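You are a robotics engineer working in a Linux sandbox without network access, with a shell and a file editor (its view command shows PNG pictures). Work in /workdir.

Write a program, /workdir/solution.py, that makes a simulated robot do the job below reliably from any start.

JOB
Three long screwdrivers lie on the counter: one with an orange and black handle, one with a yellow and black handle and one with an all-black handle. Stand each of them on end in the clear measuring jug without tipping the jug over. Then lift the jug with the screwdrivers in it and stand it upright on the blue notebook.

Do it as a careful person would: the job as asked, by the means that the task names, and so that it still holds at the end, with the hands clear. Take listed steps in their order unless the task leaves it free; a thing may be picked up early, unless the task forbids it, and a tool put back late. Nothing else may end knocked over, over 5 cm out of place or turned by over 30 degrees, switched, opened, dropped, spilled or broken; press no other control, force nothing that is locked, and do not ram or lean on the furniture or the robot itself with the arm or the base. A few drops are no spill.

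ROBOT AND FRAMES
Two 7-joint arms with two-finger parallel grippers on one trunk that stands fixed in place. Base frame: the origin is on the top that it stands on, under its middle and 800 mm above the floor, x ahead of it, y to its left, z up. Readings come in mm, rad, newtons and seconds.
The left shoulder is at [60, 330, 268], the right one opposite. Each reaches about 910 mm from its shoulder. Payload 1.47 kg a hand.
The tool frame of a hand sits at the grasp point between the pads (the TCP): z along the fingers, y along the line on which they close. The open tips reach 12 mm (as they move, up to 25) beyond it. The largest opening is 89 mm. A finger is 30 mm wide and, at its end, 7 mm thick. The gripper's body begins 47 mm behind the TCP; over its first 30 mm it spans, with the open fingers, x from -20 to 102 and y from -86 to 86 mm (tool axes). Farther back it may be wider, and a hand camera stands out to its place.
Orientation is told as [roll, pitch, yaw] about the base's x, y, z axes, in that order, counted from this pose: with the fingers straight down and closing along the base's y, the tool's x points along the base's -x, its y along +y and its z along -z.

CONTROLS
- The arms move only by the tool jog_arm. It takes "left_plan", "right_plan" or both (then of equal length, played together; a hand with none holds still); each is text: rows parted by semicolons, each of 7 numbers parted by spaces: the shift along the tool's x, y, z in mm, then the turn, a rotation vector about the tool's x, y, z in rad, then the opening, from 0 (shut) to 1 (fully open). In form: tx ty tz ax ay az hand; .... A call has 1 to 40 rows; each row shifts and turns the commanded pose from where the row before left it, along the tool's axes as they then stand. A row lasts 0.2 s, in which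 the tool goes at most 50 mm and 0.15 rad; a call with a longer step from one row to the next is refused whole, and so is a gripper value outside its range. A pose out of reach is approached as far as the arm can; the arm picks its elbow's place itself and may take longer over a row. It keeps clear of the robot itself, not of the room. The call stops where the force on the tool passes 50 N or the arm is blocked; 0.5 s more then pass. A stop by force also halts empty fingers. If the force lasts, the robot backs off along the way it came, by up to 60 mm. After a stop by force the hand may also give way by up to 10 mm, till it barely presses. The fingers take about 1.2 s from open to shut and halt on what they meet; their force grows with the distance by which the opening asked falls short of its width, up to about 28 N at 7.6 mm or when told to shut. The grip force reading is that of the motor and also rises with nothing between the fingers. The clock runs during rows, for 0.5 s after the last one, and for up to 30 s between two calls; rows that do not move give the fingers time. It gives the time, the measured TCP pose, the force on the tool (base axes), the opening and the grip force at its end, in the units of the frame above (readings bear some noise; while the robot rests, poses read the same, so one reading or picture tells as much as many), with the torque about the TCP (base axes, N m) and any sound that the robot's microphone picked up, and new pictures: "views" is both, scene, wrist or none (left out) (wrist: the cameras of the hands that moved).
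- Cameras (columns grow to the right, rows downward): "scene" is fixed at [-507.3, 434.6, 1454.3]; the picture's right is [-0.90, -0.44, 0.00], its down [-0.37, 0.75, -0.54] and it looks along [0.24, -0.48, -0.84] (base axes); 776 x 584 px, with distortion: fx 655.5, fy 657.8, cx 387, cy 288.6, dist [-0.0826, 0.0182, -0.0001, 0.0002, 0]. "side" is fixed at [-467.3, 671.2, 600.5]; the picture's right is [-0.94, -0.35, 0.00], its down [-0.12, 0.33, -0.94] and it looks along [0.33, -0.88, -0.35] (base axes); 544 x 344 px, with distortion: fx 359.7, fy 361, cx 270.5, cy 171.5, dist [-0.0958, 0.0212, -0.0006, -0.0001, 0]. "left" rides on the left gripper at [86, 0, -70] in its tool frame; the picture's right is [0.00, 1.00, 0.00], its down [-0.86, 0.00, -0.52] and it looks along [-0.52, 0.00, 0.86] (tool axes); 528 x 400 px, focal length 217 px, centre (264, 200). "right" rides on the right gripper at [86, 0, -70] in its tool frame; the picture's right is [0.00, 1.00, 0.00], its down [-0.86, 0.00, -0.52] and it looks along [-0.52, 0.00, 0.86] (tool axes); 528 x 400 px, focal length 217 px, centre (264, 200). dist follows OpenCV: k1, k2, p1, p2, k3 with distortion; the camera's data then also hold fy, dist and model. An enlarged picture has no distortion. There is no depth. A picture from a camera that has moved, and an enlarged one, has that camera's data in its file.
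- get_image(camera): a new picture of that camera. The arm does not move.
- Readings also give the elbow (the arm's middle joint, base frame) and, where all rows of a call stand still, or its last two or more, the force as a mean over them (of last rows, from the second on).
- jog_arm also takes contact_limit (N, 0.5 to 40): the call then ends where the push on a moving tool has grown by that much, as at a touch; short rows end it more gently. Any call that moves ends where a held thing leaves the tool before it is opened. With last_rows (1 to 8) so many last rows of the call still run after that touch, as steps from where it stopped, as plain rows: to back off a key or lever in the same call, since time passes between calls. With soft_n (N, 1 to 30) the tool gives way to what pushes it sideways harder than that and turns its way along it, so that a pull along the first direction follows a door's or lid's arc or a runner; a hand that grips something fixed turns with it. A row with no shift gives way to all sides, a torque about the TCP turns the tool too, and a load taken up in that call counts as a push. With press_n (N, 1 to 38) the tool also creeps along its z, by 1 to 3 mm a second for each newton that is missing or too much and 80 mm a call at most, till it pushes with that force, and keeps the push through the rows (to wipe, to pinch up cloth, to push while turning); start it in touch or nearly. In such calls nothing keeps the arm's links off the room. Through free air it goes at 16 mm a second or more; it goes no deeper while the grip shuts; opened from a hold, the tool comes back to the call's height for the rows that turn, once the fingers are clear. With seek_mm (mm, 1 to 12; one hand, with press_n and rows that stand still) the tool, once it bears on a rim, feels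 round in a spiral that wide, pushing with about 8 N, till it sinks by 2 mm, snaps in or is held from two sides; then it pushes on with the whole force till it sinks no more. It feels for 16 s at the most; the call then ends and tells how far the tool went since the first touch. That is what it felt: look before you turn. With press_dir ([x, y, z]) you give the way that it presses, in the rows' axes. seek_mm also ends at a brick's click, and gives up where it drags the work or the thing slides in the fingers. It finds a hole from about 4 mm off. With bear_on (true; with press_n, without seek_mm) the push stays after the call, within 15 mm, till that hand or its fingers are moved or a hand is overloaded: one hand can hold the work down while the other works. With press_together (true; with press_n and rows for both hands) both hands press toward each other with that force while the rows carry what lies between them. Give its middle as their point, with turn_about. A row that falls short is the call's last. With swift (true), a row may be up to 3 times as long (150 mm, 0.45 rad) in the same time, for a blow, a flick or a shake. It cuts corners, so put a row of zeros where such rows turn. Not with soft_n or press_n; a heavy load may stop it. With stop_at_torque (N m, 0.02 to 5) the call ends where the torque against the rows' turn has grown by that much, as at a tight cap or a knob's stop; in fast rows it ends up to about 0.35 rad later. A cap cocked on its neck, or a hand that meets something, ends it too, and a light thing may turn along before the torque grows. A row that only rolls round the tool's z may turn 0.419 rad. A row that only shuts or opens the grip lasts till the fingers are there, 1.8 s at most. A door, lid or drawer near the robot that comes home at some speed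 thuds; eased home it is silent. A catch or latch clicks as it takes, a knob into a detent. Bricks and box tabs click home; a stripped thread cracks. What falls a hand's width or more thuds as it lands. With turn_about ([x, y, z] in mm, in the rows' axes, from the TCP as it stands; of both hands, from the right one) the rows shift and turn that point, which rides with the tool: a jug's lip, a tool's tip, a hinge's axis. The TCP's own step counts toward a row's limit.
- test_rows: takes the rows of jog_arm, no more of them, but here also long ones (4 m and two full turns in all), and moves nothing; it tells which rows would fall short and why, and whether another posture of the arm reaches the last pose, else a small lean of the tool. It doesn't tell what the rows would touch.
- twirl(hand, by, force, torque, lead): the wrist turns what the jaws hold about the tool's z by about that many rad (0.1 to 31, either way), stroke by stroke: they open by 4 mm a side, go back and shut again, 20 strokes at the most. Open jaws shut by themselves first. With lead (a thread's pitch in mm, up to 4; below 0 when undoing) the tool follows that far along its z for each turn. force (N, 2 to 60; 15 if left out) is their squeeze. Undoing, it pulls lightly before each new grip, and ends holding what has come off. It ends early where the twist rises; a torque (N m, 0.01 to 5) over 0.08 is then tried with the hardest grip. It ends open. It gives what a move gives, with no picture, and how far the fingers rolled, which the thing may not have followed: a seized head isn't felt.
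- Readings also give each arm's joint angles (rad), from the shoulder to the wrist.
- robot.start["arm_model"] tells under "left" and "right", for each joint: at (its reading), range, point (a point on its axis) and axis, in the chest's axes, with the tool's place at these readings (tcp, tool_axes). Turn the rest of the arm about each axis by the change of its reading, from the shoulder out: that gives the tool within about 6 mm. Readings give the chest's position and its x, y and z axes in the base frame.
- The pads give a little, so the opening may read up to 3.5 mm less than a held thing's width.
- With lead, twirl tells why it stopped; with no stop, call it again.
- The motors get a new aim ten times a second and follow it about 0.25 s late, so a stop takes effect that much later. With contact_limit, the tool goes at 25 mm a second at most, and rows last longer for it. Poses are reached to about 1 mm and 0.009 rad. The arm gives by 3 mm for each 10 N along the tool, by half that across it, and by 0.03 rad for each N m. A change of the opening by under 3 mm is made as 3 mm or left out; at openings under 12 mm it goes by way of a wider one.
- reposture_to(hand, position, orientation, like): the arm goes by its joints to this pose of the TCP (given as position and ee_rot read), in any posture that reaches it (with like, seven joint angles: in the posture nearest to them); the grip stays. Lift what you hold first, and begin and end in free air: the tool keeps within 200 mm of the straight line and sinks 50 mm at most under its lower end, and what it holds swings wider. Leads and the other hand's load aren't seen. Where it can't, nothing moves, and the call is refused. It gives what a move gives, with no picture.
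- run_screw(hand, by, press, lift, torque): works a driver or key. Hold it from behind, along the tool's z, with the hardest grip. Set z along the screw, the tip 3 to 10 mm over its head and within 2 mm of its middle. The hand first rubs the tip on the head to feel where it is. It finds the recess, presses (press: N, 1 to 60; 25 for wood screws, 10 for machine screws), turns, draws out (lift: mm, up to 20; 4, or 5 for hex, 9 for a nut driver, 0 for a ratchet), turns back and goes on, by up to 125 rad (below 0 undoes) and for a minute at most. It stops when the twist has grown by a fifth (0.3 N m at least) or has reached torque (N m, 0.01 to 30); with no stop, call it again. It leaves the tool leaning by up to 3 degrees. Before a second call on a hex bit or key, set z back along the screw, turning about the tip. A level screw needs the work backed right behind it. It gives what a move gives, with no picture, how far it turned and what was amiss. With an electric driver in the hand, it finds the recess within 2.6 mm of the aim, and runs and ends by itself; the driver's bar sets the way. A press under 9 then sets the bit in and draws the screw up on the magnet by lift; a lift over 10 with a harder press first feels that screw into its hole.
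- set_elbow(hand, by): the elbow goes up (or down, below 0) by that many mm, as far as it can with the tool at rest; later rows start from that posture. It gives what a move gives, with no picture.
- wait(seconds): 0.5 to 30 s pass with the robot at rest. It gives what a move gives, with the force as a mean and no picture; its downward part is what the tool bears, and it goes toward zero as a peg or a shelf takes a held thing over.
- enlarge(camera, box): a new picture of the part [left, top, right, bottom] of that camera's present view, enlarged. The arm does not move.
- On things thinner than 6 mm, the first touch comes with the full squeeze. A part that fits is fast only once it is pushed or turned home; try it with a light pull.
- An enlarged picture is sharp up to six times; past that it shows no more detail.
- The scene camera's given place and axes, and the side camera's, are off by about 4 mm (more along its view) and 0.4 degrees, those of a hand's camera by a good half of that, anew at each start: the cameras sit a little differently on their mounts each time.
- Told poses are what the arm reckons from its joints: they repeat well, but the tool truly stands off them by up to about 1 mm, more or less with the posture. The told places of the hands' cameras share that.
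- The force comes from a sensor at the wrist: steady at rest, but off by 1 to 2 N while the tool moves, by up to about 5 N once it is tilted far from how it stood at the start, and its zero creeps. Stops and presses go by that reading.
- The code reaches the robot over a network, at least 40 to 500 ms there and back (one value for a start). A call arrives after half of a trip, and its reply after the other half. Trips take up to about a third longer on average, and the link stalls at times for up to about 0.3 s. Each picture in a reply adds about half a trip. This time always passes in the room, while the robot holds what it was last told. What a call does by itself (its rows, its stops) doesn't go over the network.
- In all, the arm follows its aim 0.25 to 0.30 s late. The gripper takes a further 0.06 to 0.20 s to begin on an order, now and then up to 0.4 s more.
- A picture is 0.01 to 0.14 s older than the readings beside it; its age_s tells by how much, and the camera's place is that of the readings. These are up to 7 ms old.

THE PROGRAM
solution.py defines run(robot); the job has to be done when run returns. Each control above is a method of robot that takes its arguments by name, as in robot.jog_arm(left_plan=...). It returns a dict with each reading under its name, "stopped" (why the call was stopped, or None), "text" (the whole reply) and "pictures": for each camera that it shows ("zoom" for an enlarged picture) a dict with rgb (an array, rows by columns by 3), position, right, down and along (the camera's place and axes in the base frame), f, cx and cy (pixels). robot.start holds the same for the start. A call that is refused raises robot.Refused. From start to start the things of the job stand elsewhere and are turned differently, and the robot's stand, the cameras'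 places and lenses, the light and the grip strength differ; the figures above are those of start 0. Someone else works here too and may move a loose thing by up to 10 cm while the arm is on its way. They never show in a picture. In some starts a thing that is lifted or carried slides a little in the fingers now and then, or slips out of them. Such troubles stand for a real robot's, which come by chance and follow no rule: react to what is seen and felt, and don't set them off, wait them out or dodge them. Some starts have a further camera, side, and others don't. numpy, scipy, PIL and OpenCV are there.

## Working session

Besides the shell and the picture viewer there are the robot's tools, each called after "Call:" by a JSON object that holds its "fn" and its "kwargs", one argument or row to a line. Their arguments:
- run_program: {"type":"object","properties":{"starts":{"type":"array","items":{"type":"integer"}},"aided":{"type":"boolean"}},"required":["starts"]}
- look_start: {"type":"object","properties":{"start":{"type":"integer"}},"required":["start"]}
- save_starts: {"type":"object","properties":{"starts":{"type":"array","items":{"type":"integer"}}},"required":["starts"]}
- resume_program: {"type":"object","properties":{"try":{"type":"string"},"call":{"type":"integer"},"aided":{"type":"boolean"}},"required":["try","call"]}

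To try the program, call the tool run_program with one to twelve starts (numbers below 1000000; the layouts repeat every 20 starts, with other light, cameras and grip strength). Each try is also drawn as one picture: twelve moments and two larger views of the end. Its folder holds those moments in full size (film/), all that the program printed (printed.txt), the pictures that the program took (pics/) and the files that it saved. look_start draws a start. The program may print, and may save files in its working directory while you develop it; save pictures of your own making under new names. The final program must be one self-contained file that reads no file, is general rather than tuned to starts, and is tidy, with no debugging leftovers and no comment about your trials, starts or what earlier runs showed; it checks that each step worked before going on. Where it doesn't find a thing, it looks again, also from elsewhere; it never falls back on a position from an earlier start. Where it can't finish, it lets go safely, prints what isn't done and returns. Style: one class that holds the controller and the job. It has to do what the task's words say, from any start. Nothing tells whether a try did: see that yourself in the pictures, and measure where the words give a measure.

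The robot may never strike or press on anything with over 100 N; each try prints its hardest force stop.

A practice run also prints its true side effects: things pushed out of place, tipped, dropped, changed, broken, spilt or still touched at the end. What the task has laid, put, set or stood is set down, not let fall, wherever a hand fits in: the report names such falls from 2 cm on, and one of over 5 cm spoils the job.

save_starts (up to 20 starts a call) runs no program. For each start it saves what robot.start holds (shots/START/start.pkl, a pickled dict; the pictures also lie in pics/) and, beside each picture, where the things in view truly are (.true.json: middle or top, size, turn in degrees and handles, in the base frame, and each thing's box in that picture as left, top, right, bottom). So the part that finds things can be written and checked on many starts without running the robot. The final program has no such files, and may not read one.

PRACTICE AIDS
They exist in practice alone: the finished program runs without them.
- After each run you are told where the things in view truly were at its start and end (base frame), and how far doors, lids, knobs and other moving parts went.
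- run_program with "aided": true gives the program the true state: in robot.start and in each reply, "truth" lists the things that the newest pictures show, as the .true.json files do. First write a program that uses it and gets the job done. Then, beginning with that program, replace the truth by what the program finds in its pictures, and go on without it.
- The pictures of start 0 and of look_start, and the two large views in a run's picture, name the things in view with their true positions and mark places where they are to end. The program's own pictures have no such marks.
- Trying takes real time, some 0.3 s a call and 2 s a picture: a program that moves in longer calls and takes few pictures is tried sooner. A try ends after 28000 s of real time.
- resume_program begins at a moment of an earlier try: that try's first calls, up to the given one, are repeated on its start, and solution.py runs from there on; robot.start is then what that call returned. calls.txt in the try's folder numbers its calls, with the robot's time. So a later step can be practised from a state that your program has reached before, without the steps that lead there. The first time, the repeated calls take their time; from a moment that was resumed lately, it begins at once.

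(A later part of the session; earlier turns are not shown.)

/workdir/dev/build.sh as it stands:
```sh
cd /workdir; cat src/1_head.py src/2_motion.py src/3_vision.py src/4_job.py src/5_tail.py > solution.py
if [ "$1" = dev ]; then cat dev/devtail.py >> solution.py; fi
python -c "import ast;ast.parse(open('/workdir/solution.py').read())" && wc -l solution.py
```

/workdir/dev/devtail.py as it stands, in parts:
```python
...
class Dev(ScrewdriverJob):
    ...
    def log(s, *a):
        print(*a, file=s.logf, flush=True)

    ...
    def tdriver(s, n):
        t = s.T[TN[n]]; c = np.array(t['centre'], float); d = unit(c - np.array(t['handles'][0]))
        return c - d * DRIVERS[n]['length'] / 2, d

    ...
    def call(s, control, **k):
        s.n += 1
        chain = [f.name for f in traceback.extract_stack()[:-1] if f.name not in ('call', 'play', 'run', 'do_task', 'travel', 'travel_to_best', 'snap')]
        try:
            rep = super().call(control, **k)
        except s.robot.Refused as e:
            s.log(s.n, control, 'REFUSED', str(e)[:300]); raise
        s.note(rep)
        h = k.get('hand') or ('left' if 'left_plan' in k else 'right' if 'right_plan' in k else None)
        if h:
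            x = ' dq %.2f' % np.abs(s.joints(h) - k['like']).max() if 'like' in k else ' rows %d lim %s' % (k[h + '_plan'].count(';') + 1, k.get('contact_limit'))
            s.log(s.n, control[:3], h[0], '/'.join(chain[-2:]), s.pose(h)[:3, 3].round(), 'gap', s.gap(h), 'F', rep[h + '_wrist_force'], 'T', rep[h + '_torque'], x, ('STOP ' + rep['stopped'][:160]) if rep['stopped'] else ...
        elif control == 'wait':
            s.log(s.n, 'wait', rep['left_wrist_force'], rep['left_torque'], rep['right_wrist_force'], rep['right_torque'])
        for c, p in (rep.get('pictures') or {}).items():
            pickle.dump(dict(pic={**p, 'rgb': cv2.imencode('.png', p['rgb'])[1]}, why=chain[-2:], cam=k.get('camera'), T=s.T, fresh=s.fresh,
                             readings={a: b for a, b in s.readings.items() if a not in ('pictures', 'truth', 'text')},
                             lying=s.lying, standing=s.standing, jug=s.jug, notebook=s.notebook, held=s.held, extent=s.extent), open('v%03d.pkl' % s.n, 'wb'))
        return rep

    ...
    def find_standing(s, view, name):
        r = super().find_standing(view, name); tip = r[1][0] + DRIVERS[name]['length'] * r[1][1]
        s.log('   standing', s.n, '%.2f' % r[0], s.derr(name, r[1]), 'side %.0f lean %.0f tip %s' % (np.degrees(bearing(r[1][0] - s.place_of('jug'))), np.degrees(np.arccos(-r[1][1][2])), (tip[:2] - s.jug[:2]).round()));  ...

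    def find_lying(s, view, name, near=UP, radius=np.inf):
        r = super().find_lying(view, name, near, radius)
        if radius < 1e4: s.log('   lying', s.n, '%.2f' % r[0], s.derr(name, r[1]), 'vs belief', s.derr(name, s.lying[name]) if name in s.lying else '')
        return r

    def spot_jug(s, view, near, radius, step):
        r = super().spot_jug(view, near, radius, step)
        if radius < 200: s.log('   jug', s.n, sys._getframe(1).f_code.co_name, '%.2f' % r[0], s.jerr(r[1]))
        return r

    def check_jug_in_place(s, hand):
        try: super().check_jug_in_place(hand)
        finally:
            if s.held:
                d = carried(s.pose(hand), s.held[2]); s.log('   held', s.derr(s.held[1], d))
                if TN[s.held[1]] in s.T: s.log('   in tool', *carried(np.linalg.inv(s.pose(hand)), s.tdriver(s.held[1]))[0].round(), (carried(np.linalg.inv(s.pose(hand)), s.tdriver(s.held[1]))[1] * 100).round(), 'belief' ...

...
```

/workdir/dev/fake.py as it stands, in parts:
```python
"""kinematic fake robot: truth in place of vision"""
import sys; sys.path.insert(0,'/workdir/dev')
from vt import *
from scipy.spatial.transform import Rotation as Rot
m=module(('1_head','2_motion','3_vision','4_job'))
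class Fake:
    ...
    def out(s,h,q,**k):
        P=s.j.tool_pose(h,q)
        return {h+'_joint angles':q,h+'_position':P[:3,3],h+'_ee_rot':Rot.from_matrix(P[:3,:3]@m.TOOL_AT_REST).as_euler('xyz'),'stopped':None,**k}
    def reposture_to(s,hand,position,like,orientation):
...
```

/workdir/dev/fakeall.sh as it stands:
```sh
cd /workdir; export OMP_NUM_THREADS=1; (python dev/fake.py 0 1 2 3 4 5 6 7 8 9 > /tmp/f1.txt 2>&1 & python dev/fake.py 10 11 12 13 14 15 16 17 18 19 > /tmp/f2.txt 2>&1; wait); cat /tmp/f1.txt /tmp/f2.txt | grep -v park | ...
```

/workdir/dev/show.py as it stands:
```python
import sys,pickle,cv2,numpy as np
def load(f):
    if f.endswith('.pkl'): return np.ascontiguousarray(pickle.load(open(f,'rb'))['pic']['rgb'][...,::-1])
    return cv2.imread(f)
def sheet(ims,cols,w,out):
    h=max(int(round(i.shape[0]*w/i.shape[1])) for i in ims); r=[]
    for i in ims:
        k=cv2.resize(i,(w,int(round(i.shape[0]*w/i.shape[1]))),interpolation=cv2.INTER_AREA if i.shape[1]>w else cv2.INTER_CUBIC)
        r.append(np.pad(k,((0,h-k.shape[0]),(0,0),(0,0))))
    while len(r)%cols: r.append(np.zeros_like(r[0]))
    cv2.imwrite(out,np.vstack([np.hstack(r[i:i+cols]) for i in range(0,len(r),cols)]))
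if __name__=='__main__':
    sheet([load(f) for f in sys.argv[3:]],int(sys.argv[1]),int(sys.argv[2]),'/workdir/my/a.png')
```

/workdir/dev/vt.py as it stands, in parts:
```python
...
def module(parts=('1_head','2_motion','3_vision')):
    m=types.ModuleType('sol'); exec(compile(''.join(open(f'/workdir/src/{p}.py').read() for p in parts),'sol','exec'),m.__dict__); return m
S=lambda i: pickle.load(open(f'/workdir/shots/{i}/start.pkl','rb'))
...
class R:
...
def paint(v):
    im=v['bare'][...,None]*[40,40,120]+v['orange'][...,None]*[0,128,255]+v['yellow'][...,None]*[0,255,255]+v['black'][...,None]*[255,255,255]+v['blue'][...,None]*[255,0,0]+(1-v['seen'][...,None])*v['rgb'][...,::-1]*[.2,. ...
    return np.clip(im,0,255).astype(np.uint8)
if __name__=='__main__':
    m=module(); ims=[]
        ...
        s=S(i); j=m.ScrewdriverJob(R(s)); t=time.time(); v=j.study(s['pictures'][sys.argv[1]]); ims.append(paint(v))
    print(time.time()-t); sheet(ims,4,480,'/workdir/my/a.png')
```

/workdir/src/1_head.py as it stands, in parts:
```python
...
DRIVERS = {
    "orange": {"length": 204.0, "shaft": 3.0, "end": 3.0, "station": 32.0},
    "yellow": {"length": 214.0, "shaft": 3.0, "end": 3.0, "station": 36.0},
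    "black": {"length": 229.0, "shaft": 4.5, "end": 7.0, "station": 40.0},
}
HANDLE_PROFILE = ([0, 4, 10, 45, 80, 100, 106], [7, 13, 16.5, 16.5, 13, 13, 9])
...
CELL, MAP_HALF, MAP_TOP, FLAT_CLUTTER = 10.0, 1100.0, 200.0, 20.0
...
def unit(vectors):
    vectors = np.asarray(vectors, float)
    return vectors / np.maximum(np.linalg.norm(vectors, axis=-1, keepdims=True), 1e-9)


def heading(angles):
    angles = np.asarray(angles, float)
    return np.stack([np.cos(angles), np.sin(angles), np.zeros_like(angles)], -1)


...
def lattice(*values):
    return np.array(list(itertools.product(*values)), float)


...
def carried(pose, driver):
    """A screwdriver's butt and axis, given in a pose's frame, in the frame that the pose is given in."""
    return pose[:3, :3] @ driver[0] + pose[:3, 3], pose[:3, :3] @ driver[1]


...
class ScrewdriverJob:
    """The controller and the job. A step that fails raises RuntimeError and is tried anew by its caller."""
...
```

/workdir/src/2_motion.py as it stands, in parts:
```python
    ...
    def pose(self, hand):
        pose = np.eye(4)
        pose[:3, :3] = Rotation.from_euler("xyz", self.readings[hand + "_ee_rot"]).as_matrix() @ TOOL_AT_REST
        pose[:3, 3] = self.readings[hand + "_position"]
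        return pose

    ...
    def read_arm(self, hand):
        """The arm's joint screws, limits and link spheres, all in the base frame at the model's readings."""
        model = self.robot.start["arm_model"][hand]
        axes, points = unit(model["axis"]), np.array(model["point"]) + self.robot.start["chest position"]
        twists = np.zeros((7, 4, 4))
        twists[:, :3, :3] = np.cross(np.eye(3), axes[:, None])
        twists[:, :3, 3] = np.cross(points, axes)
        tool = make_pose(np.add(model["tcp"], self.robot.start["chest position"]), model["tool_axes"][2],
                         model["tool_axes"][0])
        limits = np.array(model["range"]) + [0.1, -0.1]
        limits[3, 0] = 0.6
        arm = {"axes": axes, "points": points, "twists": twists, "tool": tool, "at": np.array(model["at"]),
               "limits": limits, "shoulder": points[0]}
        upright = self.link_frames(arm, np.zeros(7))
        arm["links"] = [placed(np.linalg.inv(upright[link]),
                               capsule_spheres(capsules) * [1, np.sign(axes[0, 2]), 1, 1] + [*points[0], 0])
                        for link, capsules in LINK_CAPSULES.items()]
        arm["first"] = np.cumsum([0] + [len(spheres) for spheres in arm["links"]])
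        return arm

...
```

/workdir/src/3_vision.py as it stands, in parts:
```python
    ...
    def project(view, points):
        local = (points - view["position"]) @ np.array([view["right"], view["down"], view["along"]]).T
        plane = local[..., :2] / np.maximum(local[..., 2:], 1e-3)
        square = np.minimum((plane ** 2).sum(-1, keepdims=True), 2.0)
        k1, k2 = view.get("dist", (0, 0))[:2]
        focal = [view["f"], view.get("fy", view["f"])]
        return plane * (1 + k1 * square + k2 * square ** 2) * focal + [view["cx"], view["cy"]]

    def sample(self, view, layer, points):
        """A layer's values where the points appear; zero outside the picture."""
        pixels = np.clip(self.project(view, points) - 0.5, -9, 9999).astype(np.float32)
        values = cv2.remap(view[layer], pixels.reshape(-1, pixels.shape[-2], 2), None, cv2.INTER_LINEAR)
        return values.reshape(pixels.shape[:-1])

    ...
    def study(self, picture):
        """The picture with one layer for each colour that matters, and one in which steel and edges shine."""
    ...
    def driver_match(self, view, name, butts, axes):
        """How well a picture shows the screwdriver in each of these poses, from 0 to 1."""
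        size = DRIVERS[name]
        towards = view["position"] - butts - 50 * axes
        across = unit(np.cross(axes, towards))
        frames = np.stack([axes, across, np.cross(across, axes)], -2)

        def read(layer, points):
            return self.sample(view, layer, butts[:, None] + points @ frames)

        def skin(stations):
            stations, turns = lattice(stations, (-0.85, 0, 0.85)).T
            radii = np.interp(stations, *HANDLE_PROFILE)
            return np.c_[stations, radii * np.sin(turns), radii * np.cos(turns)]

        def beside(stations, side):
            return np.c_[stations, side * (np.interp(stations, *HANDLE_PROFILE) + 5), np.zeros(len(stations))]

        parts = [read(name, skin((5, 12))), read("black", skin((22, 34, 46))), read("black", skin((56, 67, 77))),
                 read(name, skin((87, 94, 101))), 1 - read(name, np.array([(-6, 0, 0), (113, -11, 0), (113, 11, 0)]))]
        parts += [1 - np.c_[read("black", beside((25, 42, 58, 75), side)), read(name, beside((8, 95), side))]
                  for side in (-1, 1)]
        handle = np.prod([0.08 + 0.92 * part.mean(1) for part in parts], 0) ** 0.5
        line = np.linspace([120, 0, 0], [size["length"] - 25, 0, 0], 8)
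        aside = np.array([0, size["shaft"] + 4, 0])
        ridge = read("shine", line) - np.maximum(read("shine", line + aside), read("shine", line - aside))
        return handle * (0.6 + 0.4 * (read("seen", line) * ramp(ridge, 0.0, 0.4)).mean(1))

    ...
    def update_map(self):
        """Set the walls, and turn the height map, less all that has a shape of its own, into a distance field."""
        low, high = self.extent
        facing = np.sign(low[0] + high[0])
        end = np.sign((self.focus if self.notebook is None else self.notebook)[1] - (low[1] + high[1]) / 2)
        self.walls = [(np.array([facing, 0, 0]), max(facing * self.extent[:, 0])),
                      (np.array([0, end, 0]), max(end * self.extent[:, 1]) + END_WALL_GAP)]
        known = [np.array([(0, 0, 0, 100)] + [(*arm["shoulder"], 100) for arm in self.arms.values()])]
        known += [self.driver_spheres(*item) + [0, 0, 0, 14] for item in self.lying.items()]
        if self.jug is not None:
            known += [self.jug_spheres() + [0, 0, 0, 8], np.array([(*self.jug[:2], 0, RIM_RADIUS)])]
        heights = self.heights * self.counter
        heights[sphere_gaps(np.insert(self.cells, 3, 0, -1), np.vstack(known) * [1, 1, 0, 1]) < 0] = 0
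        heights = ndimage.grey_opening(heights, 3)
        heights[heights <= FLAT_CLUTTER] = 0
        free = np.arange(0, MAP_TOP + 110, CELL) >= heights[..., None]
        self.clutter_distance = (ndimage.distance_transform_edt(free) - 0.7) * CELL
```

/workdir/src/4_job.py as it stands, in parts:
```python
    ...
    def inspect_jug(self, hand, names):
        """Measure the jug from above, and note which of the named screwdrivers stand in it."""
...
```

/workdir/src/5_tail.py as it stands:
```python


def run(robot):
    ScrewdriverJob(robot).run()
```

```bash
cd /workdir && cut -c1-230 runs/005_start9/log.txt
```

```text
   survey 0 ['black', 'jug', 'notebook', 'orange', 'yellow'] [orange grip [-3.  1. -0.] tip [-3. -9. -0.] ] [yellow grip [-0.  0. -0.] tip [-0. -3. -0.] ] [black grip [ 2. -1. -0.] tip [ 2. -3. -0.] ] [jug [ 0. -2.] yaw 0 z 0/0 ti
TASK black 0
   plan park 24 [1.5, 1.5, 1.5]
1 rep r take_hand/park [ 427. -371.  439.] gap 88.7 F [-0.4, -0.1, 0.1] T [0.03, -0.06, 0.01]  dq 0.01  
2 rep r take_hand/park [ 176. -607.  398.] gap 88.7 F [-0.1, -0.1, 0.0] T [0.03, -0.02, 0.01]  dq 0.06  
   plan look_at 40 [0.5, 0.5, 0.5]
3 rep l inspect/look_at [507. 307. 311.] gap 88.7 F [-0.8, 1.2, 0.1] T [-0.18, -0.11, -0.02]  dq 0.04  
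   survey 5 ['black', 'jug', 'yellow'] [orange grip [-3.  1. -0.] tip [-3. -9. -0.] ] [yellow grip [-2. -4. -0.] tip [-2. -4. -0.] ] [black grip [-3. -3. -0.] tip [-3. -2. -0.] ] [jug [ 0. -2.] yaw 0 z 0/0 tilt 0] nb [ 0. -6.] [75
   jug 6 inspect_jug 0.84 [jug [ 0. -3.] yaw 0 z 0/0 tilt 0]
   jug 7 jug_in_scene 0.67 [jug [-10.   8.] yaw 0 z 0/0 tilt 0]
   plan look_at 40 [0.3, 0.3, 0.4]
8 rep l inspect/look_at [380. 394. 257.] gap 88.7 F [-0.5, 1.0, -0.1] T [-0.13, -0.05, 0.01]  dq 0.00  
   survey 10 ['black', 'jug', 'notebook', 'yellow'] [orange grip [-3.  1. -0.] tip [-3. -9. -0.] ] [yellow grip [-0. -2. -0.] tip [-1. -8. -0.] ] [black grip [-0. -3. -0.] tip [-0. -1. -0.] ] [jug [ 0. -3.] yaw 0 z 0/0 tilt 0] nb 
   plan pick_up 40 [0.8, 1.0, 1.1]
11 rep l <module>/pick_up [377. 452. 115.] gap 88.7 F [0.3, 0.0, -0.1] T [0.0, 0.06, 0.0]  dq 0.02  
12 jog l pick_up/set_opening [377. 452. 115.] gap 61.9 F [0.4, -0.1, -0.1] T [0.02, 0.06, 0.0]  rows 1 lim None  
   lying 13 0.85 [black grip [-0.  1. -0.] tip [-0. -3. -0.] ] vs belief [black grip [-0. -3. -0.] tip [-0. -1. -0.] ]
14 jog l pick_up/glide [377. 453.  56.] gap 61.9 F [0.6, 0.0, 0.0] T [0.01, 0.09, -0.01]  rows 4 lim None  
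15 jog l pick_up/glide [377. 453.  30.] gap 61.9 F [0.3, -0.2, -0.1] T [0.04, 0.05, 0.0]  rows 7 lim 5  
   lying 16 0.62 [black grip [ 1.  2. -0.] tip [ 1. -1. -0.] ] vs belief [black grip [-0. -3. -0.] tip [-0. -1. -0.] ]
17 jog l pick_up/set_opening [377. 453.  30.] gap 33.7 F [-0.2, -0.1, 0.3] T [0.03, 0.05, 0.03]  rows 1 lim None  
18 jog l pick_up/glide [377. 452. 115.] gap 33.7 F [0.5, 0.0, -1.3] T [0.02, -0.01, 0.0]  rows 8 lim None  
   plan stand_in_jug 40 [0.5, 0.5, 0.6]
19 rep l <module>/stand_in_jug [549. 459. 369.] gap 33.7 F [-1.7, 2.4, -0.6] T [-0.33, -0.2, -0.27]  dq 0.04  
20 rep l <module>/stand_in_jug [628. 316. 427.] gap 33.7 F [-0.2, 0.2, -0.5] T [0.02, 0.04, 0.02]  dq 0.08  
21 rep l <module>/stand_in_jug [593. 400. 358.] gap 33.7 F [-1.2, 1.2, -0.4] T [-0.02, 0.03, -0.08]  dq 0.08  
   jug 22 check_jug_in_place 0.10 [jug [-223.   -8.] yaw 159 z 0/0 tilt 0]
   jug 23 jug_in_scene 0.63 [jug [-10.   8.] yaw 0 z 0/0 tilt 0]
   held [black grip [-53.  71.   7.] tip [-134.  123.   68.] ]
   in tool -19.0 47.0 -30.0 [ 88.  10. -47.] belief [-40.   0.   8.] [99. -0. 16.]
24 jog l stand_in_jug/glide [543. 387. 209.] gap 32.4 F [-0.5, 0.9, -0.2] T [-0.01, 0.07, -0.08]  rows 22 lim 4  
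25 jog l stand_in_jug/glide [543. 387. 193.] gap 32.4 F [-0.6, 0.6, 1.2] T [-0.04, 0.1, -0.03]  rows 17 lim 1.5 STOP stopped in row 11 (left hand): the force on the tool changed by as much as was asked; the commanded pose now lies
26 jog l let_go/set_opening [543. 387. 193.] gap 54.4 F [-0.7, 0.8, 0.7] T [-0.02, 0.06, -0.04]  rows 1 lim None  
27 jog l stand_in_jug/glide [483. 406. 288.] gap 54.4 F [-0.8, 0.9, 0.9] T [-0.02, 0.07, -0.05]  rows 14 lim None  
   plan look_at 40 [0.6, 0.6, 0.7]
28 rep l inspect/look_at [454. 379. 312.] gap 54.4 F [-0.5, 0.1, 0.2] T [-0.01, -0.06, 0.01]  dq 0.05  
   survey 30 ['jug', 'notebook', 'orange'] [orange grip [-8. -1. -0.] tip [-8. -8. -0.] ] [yellow grip [-0. -2. -0.] tip [-1. -8. -0.] ] [jug [ 0. -3.] yaw 0 z 0/0 tilt 0] nb [12.  1.] [750, 835]
   jug 31 inspect_jug 0.73 [jug [-3. -2.] yaw 0 z 0/0 tilt 0]
   standing 31 0.59 [black grip [-30.  76. 192.] tip [-82. 141. 239.] ] side 17 lean 30 tip [-29. -11.]
   jug 32 jug_in_scene 0.60 [jug [-10.   9.] yaw 0 z 0/0 tilt 0]
TASK yellow 32
33 jog l pick_up/set_opening [454. 379. 312.] gap 88.7 F [-0.2, 0.2, 0.4] T [-0.02, -0.01, 0.0]  rows 1 lim None  
   plan look_at 40 [0.4, 0.4, 0.5]
34 rep l inspect/look_at [417. 292. 285.] gap 88.7 F [-0.2, 0.4, 0.2] T [-0.05, -0.02, 0.01]  dq 0.03  
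35 rep l inspect/look_at [362. 231. 257.] gap 88.7 F [-0.4, 1.1, 0.2] T [-0.17, -0.05, 0.0]  dq 0.02  
   survey 37 ['jug', 'orange', 'yellow'] [orange grip [-2. -2. -0.] tip [-2. -6. -0.] ] [yellow grip [ 0. -3. -0.] tip [ 0. -1. -0.] ] [jug [-3. -2.] yaw 0 z 0/0 tilt 0] nb [12.  1.] [750, 834]
   plan pick_up 39 [0.7, 1.0, 1.0]
38 rep l <module>/pick_up [372. 293. 115.] gap 88.7 F [0.0, -0.1, -0.1] T [0.03, 0.0, 0.0]  dq 0.03  
39 jog l pick_up/set_opening [373. 293. 115.] gap 61.9 F [0.3, 0.0, 0.0] T [0.01, 0.05, 0.0]  rows 1 lim None  
   lying 40 0.87 [yellow grip [-1.  1. -0.] tip [-1.  3. -0.] ] vs belief [yellow grip [ 0. -3. -0.] tip [ 0. -1. -0.] ]
41 jog l pick_up/glide [372. 294.  55.] gap 61.9 F [0.3, -0.4, 0.0] T [0.06, 0.05, 0.0]  rows 4 lim None  
42 jog l pick_up/glide [373. 293.  30.] gap 61.9 F [0.2, -0.1, 0.0] T [0.03, 0.02, 0.02]  rows 7 lim 5  
   lying 43 0.72 [yellow grip [-1.  1. -0.] tip [-1. -1. -0.] ] vs belief [yellow grip [ 0. -3. -0.] tip [ 0. -1. -0.] ]
44 jog l pick_up/set_opening [373. 293.  30.] gap 34.4 F [0.3, -0.3, 0.3] T [0.03, 0.05, 0.02]  rows 1 lim None  
45 jog l pick_up/glide [373. 293. 115.] gap 34.4 F [0.3, 0.0, -0.9] T [0.02, 0.0, 0.01]  rows 8 lim None  
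   plan stand_in_jug 40 [1.5, 1.5, 1.5]
46 rep l <module>/stand_in_jug [532. 290. 390.] gap 32.4 F [0.6, -1.0, -0.3] T [0.1, 0.09, 0.07]  dq 0.09  
47 rep l <module>/stand_in_jug [514. 329. 357.] gap 32.4 F [0.6, -0.7, -0.2] T [0.09, 0.12, 0.04]  dq 0.08  
   jug 48 check_jug_in_place 0.14 [jug [-116.  212.] yaw 75 z 0/0 tilt 0]
   jug 49 jug_in_scene 0.58 [jug [-10.   9.] yaw 0 z 0/0 tilt 0]
   held [yellow grip [-167.  -33. -323.] tip [-324.  -70. -164.] ]
   in tool 322.0 -148.0 66.0 [ 15. -70. -70.] belief [-36.   0.   9.] [99. -0. 16.]
50 jog l stand_in_jug/glide [509. 366. 202.] gap 32.4 F [0.5, -0.6, -0.1] T [0.1, 0.11, 0.03]  rows 22 lim 4  
51 jog l stand_in_jug/glide [508. 366. 186.] gap 32.4 F [0.4, -0.9, 1.1] T [0.07, 0.12, 0.04]  rows 17 lim 1.5 STOP stopped in row 10 (left hand): the force on the tool changed by as much as was asked; the commanded pose now lies 
52 jog l let_go/set_opening [508. 366. 186.] gap 53.6 F [0.4, -0.7, 0.7] T [0.1, 0.1, 0.04]  rows 1 lim None  
53 jog l stand_in_jug/glide [459. 411. 276.] gap 53.6 F [0.5, -0.5, 0.7] T [0.09, 0.1, 0.04]  rows 14 lim None  
   plan look_at 40 [0.5, 0.5, 0.6]
54 rep l inspect/look_at [462. 399. 273.] gap 53.6 F [1.0, -1.7, 0.3] T [0.2, 0.13, 0.03]  dq 0.10  
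55 rep l inspect/look_at [481. 423. 312.] gap 53.6 F [0.3, -0.5, 0.3] T [0.08, 0.04, 0.03]  dq 0.07  
   survey 57 ['jug', 'notebook', 'orange'] [orange grip [-8.  1. -0.] tip [-8. -5. -0.] ] [jug [-3. -2.] yaw 0 z 0/0 tilt 0] nb [-5.  1.] [750, 833]
   jug 58 inspect_jug 0.63 [jug [-2. -1.] yaw 0 z 0/0 tilt 0]
   standing 58 0.47 [yellow grip [-146.  -34. -132.] tip [-342. -106.   12.] ] side -113 lean 29 tip [13. 25.]
   standing 58 0.56 [black grip [-31.  78. 181.] tip [-104.  136.  239.] ] side 17 lean 22 tip [-6. -4.]
   jug 59 jug_in_scene 0.59 [jug [-10.   8.] yaw 0 z 0/0 tilt 0]
TASK orange 59
60 jog l pick_up/set_opening [481. 423. 311.] gap 88.4 F [0.3, -0.6, 0.4] T [0.1, 0.04, 0.03]  rows 1 lim None  
   plan look_at 40 [0.4, 0.4, 0.5]
61 rep l inspect/look_at [418. 201. 257.] gap 88.4 F [0.7, -0.6, 0.0] T [0.1, 0.11, -0.02]  dq 0.06  
   survey 63 ['jug', 'orange'] [orange grip [-3.  1. -0.] tip [-3. -0. -0.] ] [jug [-2. -1.] yaw 0 z 0/0 tilt 0] nb [-5.  1.] [750, 835]
   plan pick_up 40 [0.9, 1.2, 1.3]
64 rep l <module>/pick_up [415. 192. 187.] gap 88.4 F [0.8, -0.6, -0.2] T [0.1, 0.12, -0.02]  dq 0.06  
65 rep l <module>/pick_up [399. 168. 121.] gap 88.7 F [0.4, -0.4, -0.1] T [0.06, 0.07, 0.0]  dq 0.02  
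66 jog l pick_up/set_opening [399. 168. 121.] gap 61.6 F [0.5, -0.2, -0.1] T [0.03, 0.07, 0.02]  rows 1 lim None  
   lying 67 0.33 [orange grip [-5. -3. -0.] tip [-5.  4. -0.] ] vs belief [orange grip [-3.  1. -0.] tip [-3. -0. -0.] ]
68 jog l pick_up/glide [399. 168.  62.] gap 61.6 F [0.6, -0.1, -0.1] T [0.03, 0.09, 0.01]  rows 4 lim None  
69 jog l pick_up/glide [400. 169.  36.] gap 61.6 F [0.1, 0.1, -0.4] T [0.02, 0.02, 0.02]  rows 7 lim 5  
   lying 70 0.10 [orange grip [-6.  4. -0.] tip [-6. -6. -0.] ] vs belief [orange grip [-3.  1. -0.] tip [-3. -0. -0.] ]
71 jog l pick_up/set_opening [400. 169.  36.] gap 33.7 F [0.6, -0.1, 0.0] T [0.04, 0.08, 0.01]  rows 1 lim None  
72 jog l pick_up/glide [398. 168. 122.] gap 33.7 F [0.4, -0.1, -1.1] T [0.04, 0.02, 0.01]  rows 8 lim None  
   plan stand_in_jug 40 [3.3, 4.2, 4.6]
73 rep l <module>/stand_in_jug [516. 366. 403.] gap 33.1 F [0.1, -0.4, -0.1] T [0.08, 0.07, 0.07]  dq 0.03  
74 rep l <module>/stand_in_jug [548. 353. 357.] gap 33.1 F [-0.2, -0.1, 0.0] T [0.05, 0.08, 0.06]  dq 0.01  
   jug 75 check_jug_in_place 0.25 [jug [-124.   54.] yaw 39 z 0/0 tilt 0]
   jug 76 jug_in_scene 0.57 [jug [-10.   8.] yaw 0 z 0/0 tilt 0]
   held [orange grip [-37.  15.  40.] tip [-65.  26.  50.] ]
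   in tool 46.0 2.0 -33.0 [-99.   3.  11.] belief [30.  0. 12.] [-95.  -0.  31.]
77 jog l stand_in_jug/glide [520. 378. 202.] gap 32.8 F [-0.2, 0.1, -0.1] T [0.04, 0.07, 0.04]  rows 22 lim 4  
78 jog l stand_in_jug/glide [521. 378. 196.] gap 32.8 F [-0.2, 0.2, 0.0] T [0.04, 0.08, 0.04]  rows 17 lim 1.5 STOP stopped in row 6 (left hand): the force on the tool changed by as much as was asked; the commanded pose now lies o
79 jog l let_go/set_opening [521. 378. 196.] gap 53.3 F [0.4, 0.8, 1.5] T [0.01, 0.06, 0.07]  rows 1 lim None  
80 jog l stand_in_jug/glide [469. 405. 295.] gap 53.6 F [-0.2, 0.0, 0.6] T [0.04, 0.06, 0.06]  rows 14 lim None  
   plan look_at 40 [0.4, 0.4, 0.5]
81 rep l inspect/look_at [480. 422. 311.] gap 53.6 F [0.3, -0.7, 0.2] T [0.1, 0.05, 0.03]  dq 0.01  
   survey 83 ['jug', 'notebook'] [jug [-2. -1.] yaw 0 z 0/0 tilt 0] nb [-6.  0.] [750, 835]
   jug 84 inspect_jug 0.50 [jug [-5. -4.] yaw 6 z 0/0 tilt 0]
   standing 84 0.38 [yellow grip [-0. -1. 10.] tip [-17.  -6.   5.] ] side -115 lean 28 tip [ 9. 27.]
   standing 84 0.53 [black grip [-12.  -1.   6.] tip [-13. -14.   8.] ] side 12 lean 26 tip [-20.  -7.]
   standing 84 0.34 [orange grip [-19.  16. 233.] tip [-33. -18. 225.] ] side -58 lean 30 tip [-22.  39.]
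   jug 85 jug_in_scene 0.56 [jug [-14.   6.] yaw 3 z 0/0 tilt 0]
TASK jug 85
86 jog l move_jug/set_opening [480. 422. 311.] gap 88.4 F [0.4, -0.7, 0.1] T [0.11, 0.06, 0.04]  rows 1 lim None  
   plan look_at 40 [0.5, 0.5, 0.6]
87 rep l inspect/look_at [619. 523. 241.] gap 88.4 F [-0.5, 1.3, 0.7] T [-0.19, -0.05, -0.02]  dq 0.01  
   survey 89 ['notebook'] [jug [-5. -4.] yaw 6 z 0/0 tilt 0] nb [-4. -6.] [750, 835]
   plan look_at 40 [0.3, 0.4, 0.4]
90 rep l inspect/look_at [512. 308. 312.] gap 88.4 F [-0.7, 1.2, 0.1] T [-0.16, -0.11, -0.01]  dq 0.06  
   survey 92 ['jug'] [jug [-5. -4.] yaw 6 z 0/0 tilt 0] nb [-4. -6.] [750, 835]
   jug 93 inspect_jug 0.49 [jug [-2. -7.] yaw 6 z 0/0 tilt 0]
   standing 93 0.42 [yellow grip [ 2. -2. 12.] tip [-13. -11.   5.] ] side -113 lean 29 tip [ 8. 29.]
   standing 93 0.49 [black grip [-11.  -7.   2.] tip [-25.  -9.   8.] ] side 17 lean 23 tip [ -6. -15.]
   standing 93 0.33 [orange grip [-16.  10. 231.] tip [-27. -19. 225.] ] side -54 lean 30 tip [-25.  37.]
   jug 94 jug_in_scene 0.57 [jug [-12.   6.] yaw 6 z 0/0 tilt 0]
95 jog l move_jug/set_opening [513. 308. 311.] gap 28.1 F [-0.7, 1.2, -0.2] T [-0.16, -0.11, -0.01]  rows 1 lim None  
   plan move_jug 73 [1.5, 1.7, 1.7]
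96 rep l <module>/move_jug [474. 417. 205.] gap 28.1 F [0.1, -0.2, 0.0] T [0.03, 0.02, 0.03]  dq 0.00  
   jug 97 check_jug_in_place 0.29 [jug [-3. -6.] yaw 6 z 0/0 tilt 0]
   jug 98 jug_in_scene 0.57 [jug [-12.   6.] yaw 6 z 0/0 tilt 0]
99 jog l move_jug/glide [479. 413. 134.] gap 28.1 F [0.2, -0.2, 0.0] T [0.04, 0.01, 0.02]  rows 16 lim 2.5  
100 wait [0.2, -0.2, 0.2] [0.04, 0.01, 0.02] [-0.1, -0.4, -0.1] [0.07, -0.02, 0.0]
101 jog l carry_jug/set_opening [479. 413. 134.] gap 5.2 F [0.1, -1.4, 0.1] T [-0.01, -0.04, -0.01]  rows 1 lim None  
102 jog l carry_jug/glide [478. 414. 171.] gap 5.2 F [0.0, -0.3, -4.4] T [0.24, 0.21, 0.03]  rows 8 lim None  
103 wait [0.0, -0.2, -4.4] [0.22, 0.21, 0.02] [-0.1, -0.4, -0.2] [0.07, -0.03, 0.0]
104 jog l carry_jug/glide [596. 586. 170.] gap 5.2 F [0.0, 0.1, -4.3] T [0.06, 0.26, 0.02]  rows 18 lim None  
105 wait [0.0, 0.0, -4.3] [0.06, 0.26, 0.02] [-0.2, -0.4, -0.3] [0.08, -0.04, 0.0]
106 jog l carry_jug/glide [596. 586. 148.] gap 5.2 F [0.4, -0.1, -3.0] T [0.02, 0.08, 0.02]  rows 27 lim 4.5 STOP stopped in row 20 (left hand): the force on the tool changed by as much as was asked; the commanded pose now lies on
107 jog l move_jug/set_opening [596. 586. 148.] gap 28.1 F [-0.1, 0.0, 0.0] T [0.0, -0.01, 0.03]  rows 1 lim None  
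108 jog l move_jug/glide [593. 587. 224.] gap 28.1 F [0.0, 0.1, -0.1] T [-0.01, 0.0, 0.02]  rows 8 lim None  
109 jog l <module>/set_opening [593. 587. 224.] gap 88.4 F [0.0, -0.1, -0.1] T [0.02, 0.01, 0.03]  rows 1 lim None  
   plan look_at 38 [0.3, 0.3, 0.3]
110 rep l inspect/look_at [589. 556. 311.] gap 88.4 F [-0.3, 0.4, 0.3] T [-0.08, -0.04, 0.0]  dq 0.02  
   survey 112 ['jug'] [jug [-2.  1.] yaw 3 z 13/13 tilt 0] nb [-4. -6.] [750, 835]
   jug 113 inspect_jug 0.45 [jug [-2. -3.] yaw 0 z 13/13 tilt 0]
   standing 113 0.46 [yellow grip [-5.  3. 11.] tip [-6. -8.  5.] ] side -82 lean 30 tip [-10.  31.]
   standing 113 0.49 [black grip [ -6. -10.   5.] tip [ -4. -15.   7.] ] side 47 lean 27 tip [-16. -14.]
   standing 113 0.23 [orange grip [-11.   0.   7.] tip [-2. 17.  5.] ] side -17 lean 30 tip [-44.   4.]
   plan look_at 38 [1.2, 1.3, 1.3]
114 rep l inspect_jug/look_at [539. 600. 296.] gap 88.4 F [-0.1, 0.4, 0.7] T [-0.04, 0.03, 0.01]  dq 0.02  
   jug 116 inspect_jug 0.46 [jug [-1. -3.] yaw 0 z 13/13 tilt 0]
   standing 116 0.44 [orange grip [-12.   5.   9.] tip [-6.  2.  5.] ] side -28 lean 31 tip [-39.  19.]
   jug 117 jug_in_scene 0.48 [jug [-11.   9.] yaw 0 z 13/13 tilt 0]
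```

View /workdir/runs/005_start9/film.png

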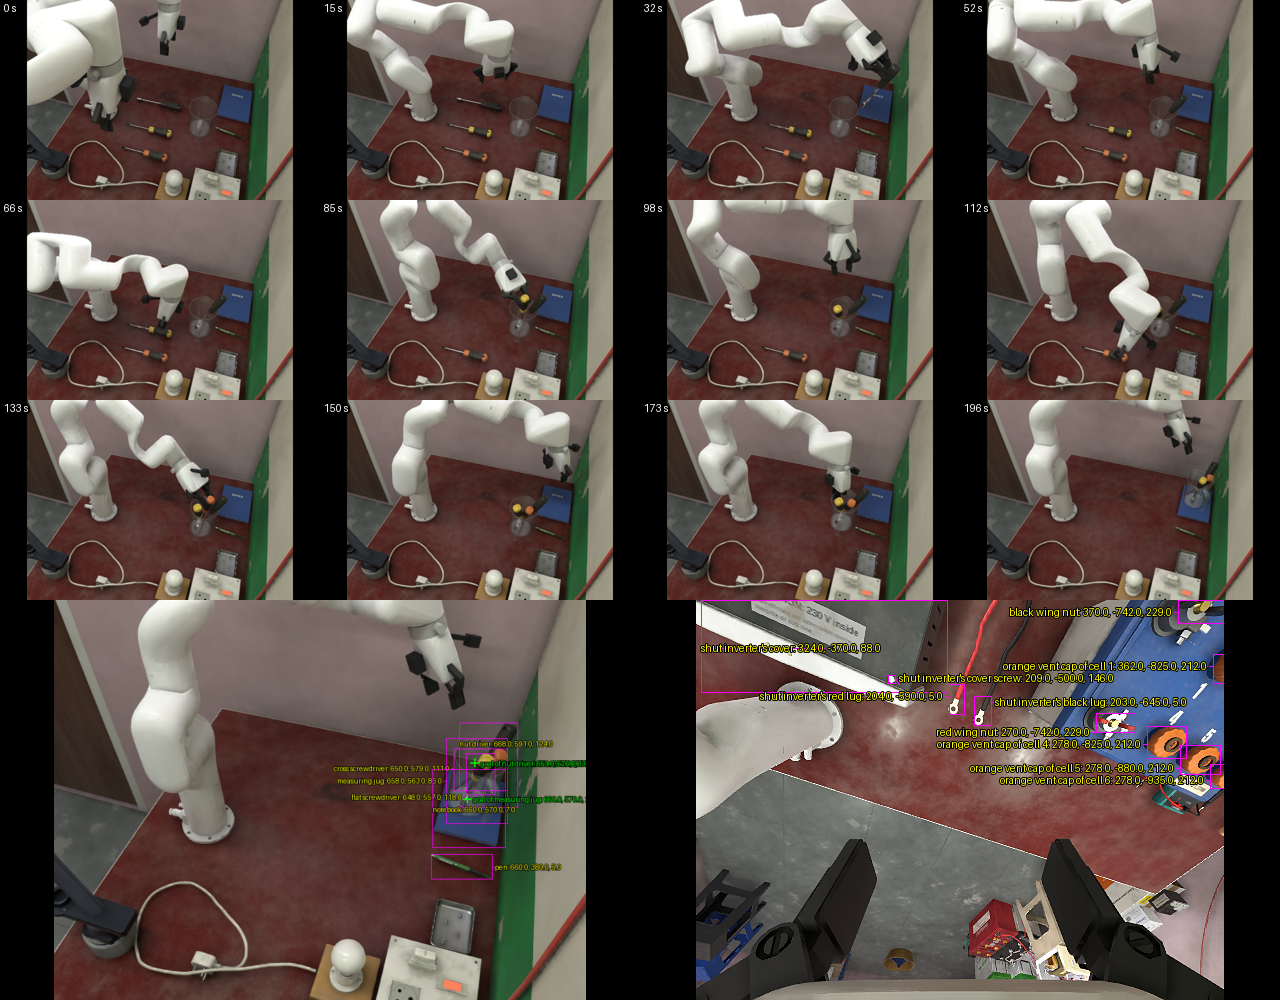

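```bash
cd /workdir
cat > dev/pv.py <<'E'
import sys,glob; sys.path.insert(0,'/workdir/dev')
from vt import *
m=module(('1_head','2_motion','3_vision','4_job'))
def rdir(run): return glob.glob('/workdir/runs/%03d_*'%int(run))[0]
def load(run,n):
    d=pickle.load(open(rdir(run)+'/v%03d.pkl'%int(n),'rb')); d['pic']['rgb']=cv2.imdecode(d['pic']['rgb'],1)
    st=dict(S(int(rdir(run).split('start')[1].split('_')[0])%20))
    if 'arm_model' in d['readings']: st.update({k:d['readings'][k] for k in('arm_model','chest position')})
    j=m.ScrewdriverJob(R(st)); j.readings.update(d['readings'])
    for k in ('lying','standing','jug','notebook','held','extent'): setattr(j,k,d[k])
    j.counter=((j.cells[...,:2]>=j.extent[0])&(j.cells[...,:2]<=j.extent[1])).all(-1)
    return j,j.study(d['pic']),d
def draw(j,v,im,n,dr,col=(0,255,0)):
    L=m.DRIVERS[n]['length']; b,a=dr; ac=m.unit(np.cross(a,v['position']-b)); s=np.array(m.HANDLE_PROFILE[0]+[106,L]); r=np.array(m.HANDLE_PROFILE[1]+[3,3])
    P=np.vstack([b+s[:,None]*a+r[:,None]*ac,(b+s[:,None]*a-r[:,None]*ac)[::-1]]); cv2.polylines(im,[np.clip(j.project(v,P),-3000,3000).round().astype(np.int32)],True,col,1)
def drawjug(j,v,im,jug,col=(255,255,0)):
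    a=np.linspace(-np.pi,np.pi,61); r=59+11.8*np.exp(-(a/.3)**2); P=m.heading(a+jug[2]+np.pi)*r[:,None]+[jug[0],jug[1],jug[3]+145]
    for p in j.project(v,P)[::2]: cv2.circle(im,tuple(np.clip(p,-99,9999).round().astype(int).tolist()),1,col,-1)
if __name__=='__main__':
    ims=[]; run=sys.argv[1]
    for n in sys.argv[2:]:
        if ':' in n: run,n=n.split(':')
        j,v,d=load(run,n.rstrip('p')); im=paint(v) if n.endswith('p') else np.ascontiguousarray(v['rgb'][...,::-1]); txt=''
        if 'inspect_jug' in d['why'] and j.jug is not None:
            sc,jug=j.spot_jug(v,j.jug,25,1.); drawjug(j,v,im,jug); txt+='J%.2f'%sc; j.jug=jug
            for nm in j.standing:
                sc,dr=j.find_standing(v,nm); draw(j,v,im,nm,dr); txt+=' %s%.2f'%(nm[0],sc)
        else:
            for nm,dr in {**j.lying,**j.standing}.items(): draw(j,v,im,nm,dr)
            if j.jug is not None: drawjug(j,v,im,j.jug)
        if j.held: draw(j,v,im,j.held[1],m.carried(j.pose(j.held[0]),j.held[2]),(255,0,255))
        cv2.putText(im,'%s:%s %s'%(run,n,txt),(4,16),0,.55,(255,255,255),2); ims.append(im)
    sheet(ims,min(4,len(ims)),480 if len(ims)>3 else 600,'/workdir/my/a.png')
E
python dev/pv.py 5 13 16 67 70 22 48 75 97 31 84 113 116
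```

```text
(no output)
```

View /workdir/my/a.png

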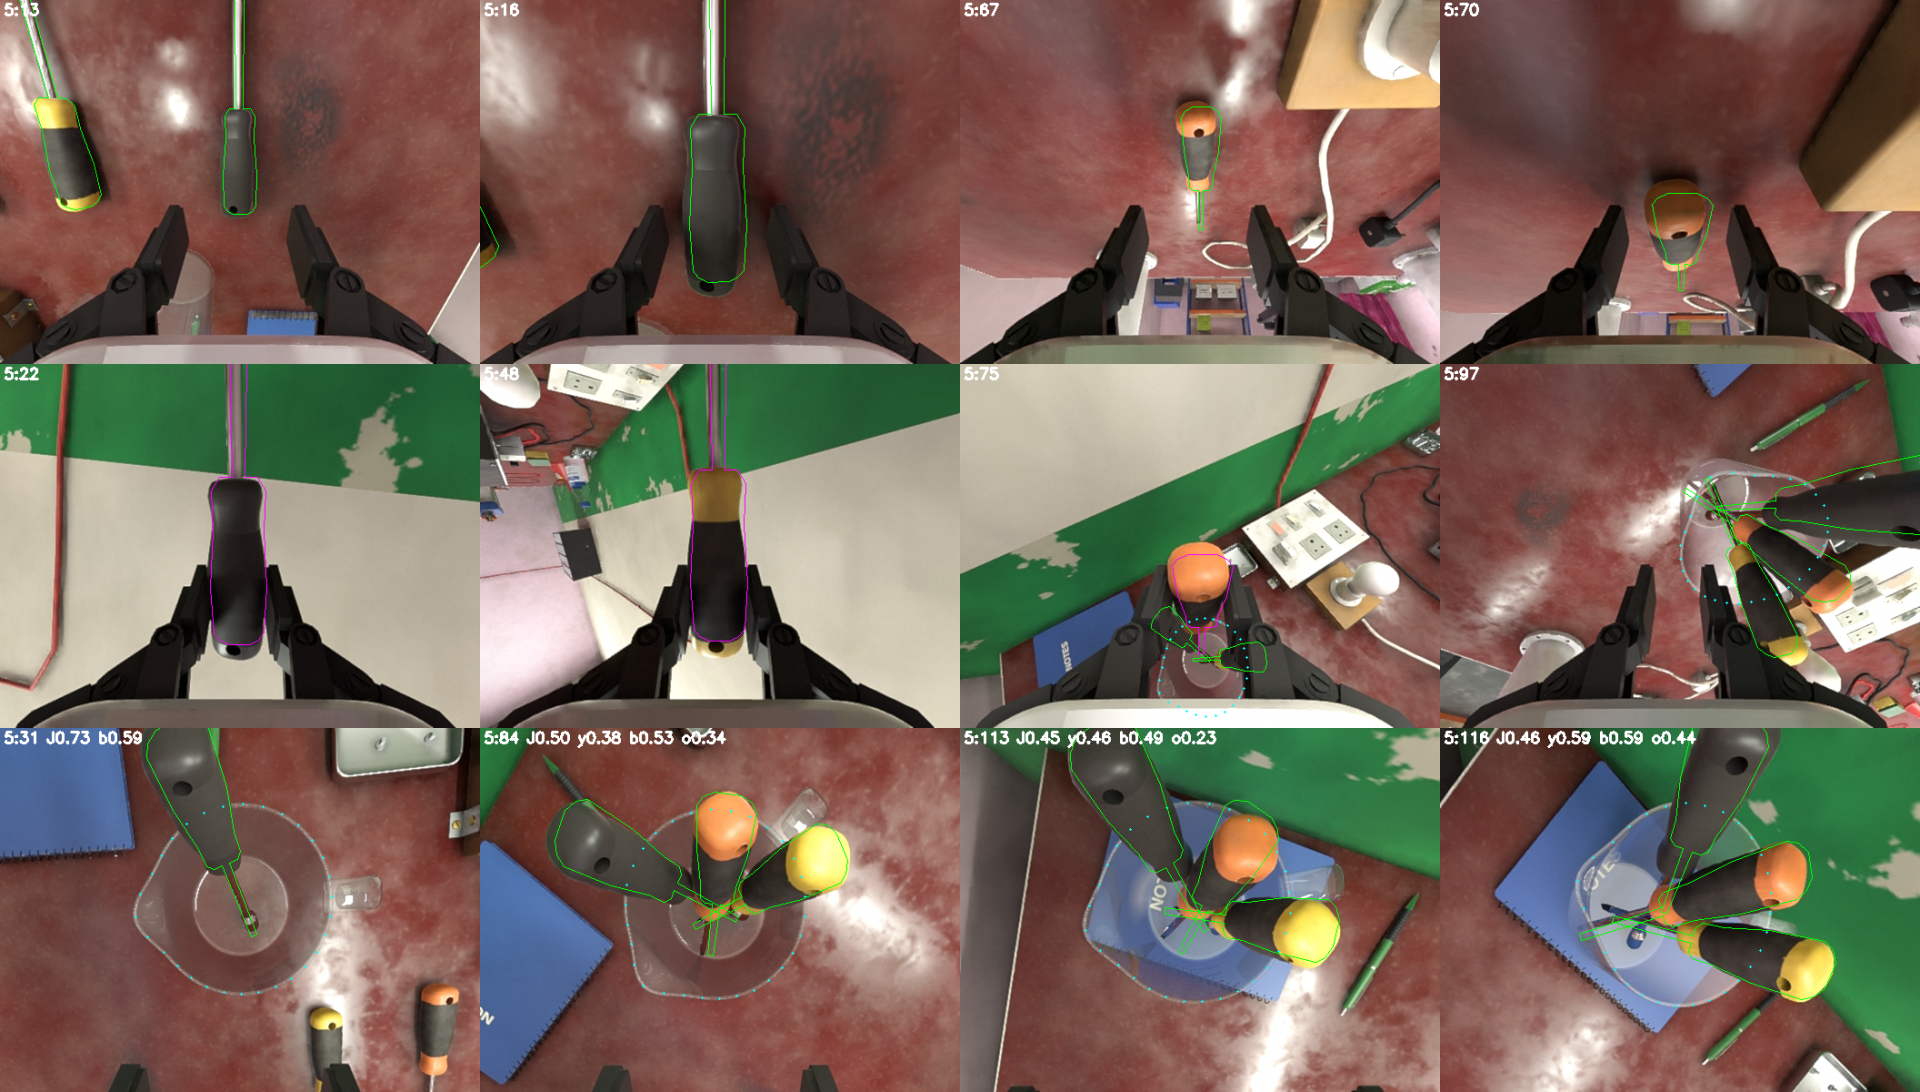

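```bash
cd /workdir && python - <<'E'
s=open('src/3_vision.py').read()
i=s.index('        towards = view["position"]'); k=s.index('        handle = np.prod(')
s=s[:i]+'''        sight = unit(view["position"] - butts - 50 * axes)
        across = unit(np.cross(axes, sight))
        frames = np.stack([axes, across, np.cross(across, axes), np.cross(sight, across)], -2)

        def read(layer, points):
            """The points' columns: along the axis, across it, towards the camera, and along the axis as pictured."""
            return self.sample(view, layer, butts[:, None] + np.array(points) @ frames)

        def skin(stations):
            stations, turns = lattice(stations, (-0.85, 0, 0.85)).T
            radii = np.interp(stations, *HANDLE_PROFILE)
            return np.c_[stations, radii * np.sin(turns), radii * np.cos(turns), 0 * turns]

        def beside(stations, side):
            return [(station, side * (np.interp(station, *HANDLE_PROFILE) + 5), 0, 0) for station in stations]

        parts = [read(name, skin((5, 12))), read("black", skin((24, 35, 46))), read("black", skin((56, 67, 77))),
                 read(name, skin((88, 94, 101))), 1 - read(name, [(14, 0, 0, -21), (95, -11, 0, 17), (95, 11, 0, 17)])]
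        parts += [1 - np.c_[read("black", beside((25, 42, 58, 75), side)), read(name, beside((10, 95), side))]
                  for side in (-1, 1)]
'''+s[k:]
s=s.replace('np.linspace([120, 0, 0], [size["length"] - 25, 0, 0], 8)','np.linspace([120, 0, 0, 0], [size["length"] - 25, 0, 0, 0], 8)').replace('np.array([0, size["shaft"] + 4, 0])','np.array([0, size["shaft"] + 4, 0, 0])')
s=s.replace('max(facing * self.extent[:, 0])),','max(facing * self.extent[:, 0]) - CELL / 2),')
open('src/3_vision.py','w').write(s)
s=open('dev/devtail.py').read()
s=s.replace('''            if s.held:
''','''            if s.held and s.T:
                s.call('get_image', camera='scene')
''')
s=s.replace('''    def find_lying(s''','''    def inspect_jug(s, hand, names):
        super().inspect_jug(hand, names); s.log('   in jug', list(s.standing))

    def find_lying(s''')
open('dev/devtail.py','w').write(s)
E
cat > /tmp/t3.py <<'E'
import sys; sys.path.insert(0,'/workdir/dev')
from pv import *
for n,nm in ((13,'black'),(16,'black'),(67,'orange'),(70,'orange')):
    j,v,d=load(5,n); b,a=j.lying[nm]; sc,f=j.find_lying(v,nm,b+50*a,130); print(n,sc,f[0]-tdriver(d['T'],nm)[0])
for n in (6,31,58,84,93,113,116):
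    j,v,d=load(5,n); print(n,[(nm,round(j.find_standing(v,nm)[0],2)) for nm in m.DRIVERS])
E
python /tmp/t3.py; bash dev/build.sh dev
```

```text
13 0.85 [-0.18 -1.33  0.5 ]
16 0.75 [ 0.17 -1.21  0.5 ]
67 0.35587972 [4.82 5.2  0.5 ]
70 0.15110587 [8.64 1.62 0.5 ]
6 [('orange', np.float64(0.01)), ('yellow', np.float64(0.01)), ('black', np.float64(0.02))]
31 [('orange', np.float64(0.05)), ('yellow', np.float64(0.05)), ('black', np.float64(0.61))]
58 [('orange', np.float64(0.1)), ('yellow', np.float64(0.64)), ('black', np.float64(0.61))]
84 [('orange', np.float64(0.4)), ('yellow', np.float64(0.42)), ('black', np.float64(0.55))]
93 [('orange', np.float64(0.18)), ('yellow', np.float64(0.47)), ('black', np.float64(0.62))]
113 [('orange', np.float64(0.19)), ('yellow', np.float64(0.5)), ('black', np.float64(0.52))]
116 [('orange', np.float64(0.47)), ('yellow', np.float64(0.6)), ('black', np.float64(0.57))]
1308 solution.py
```

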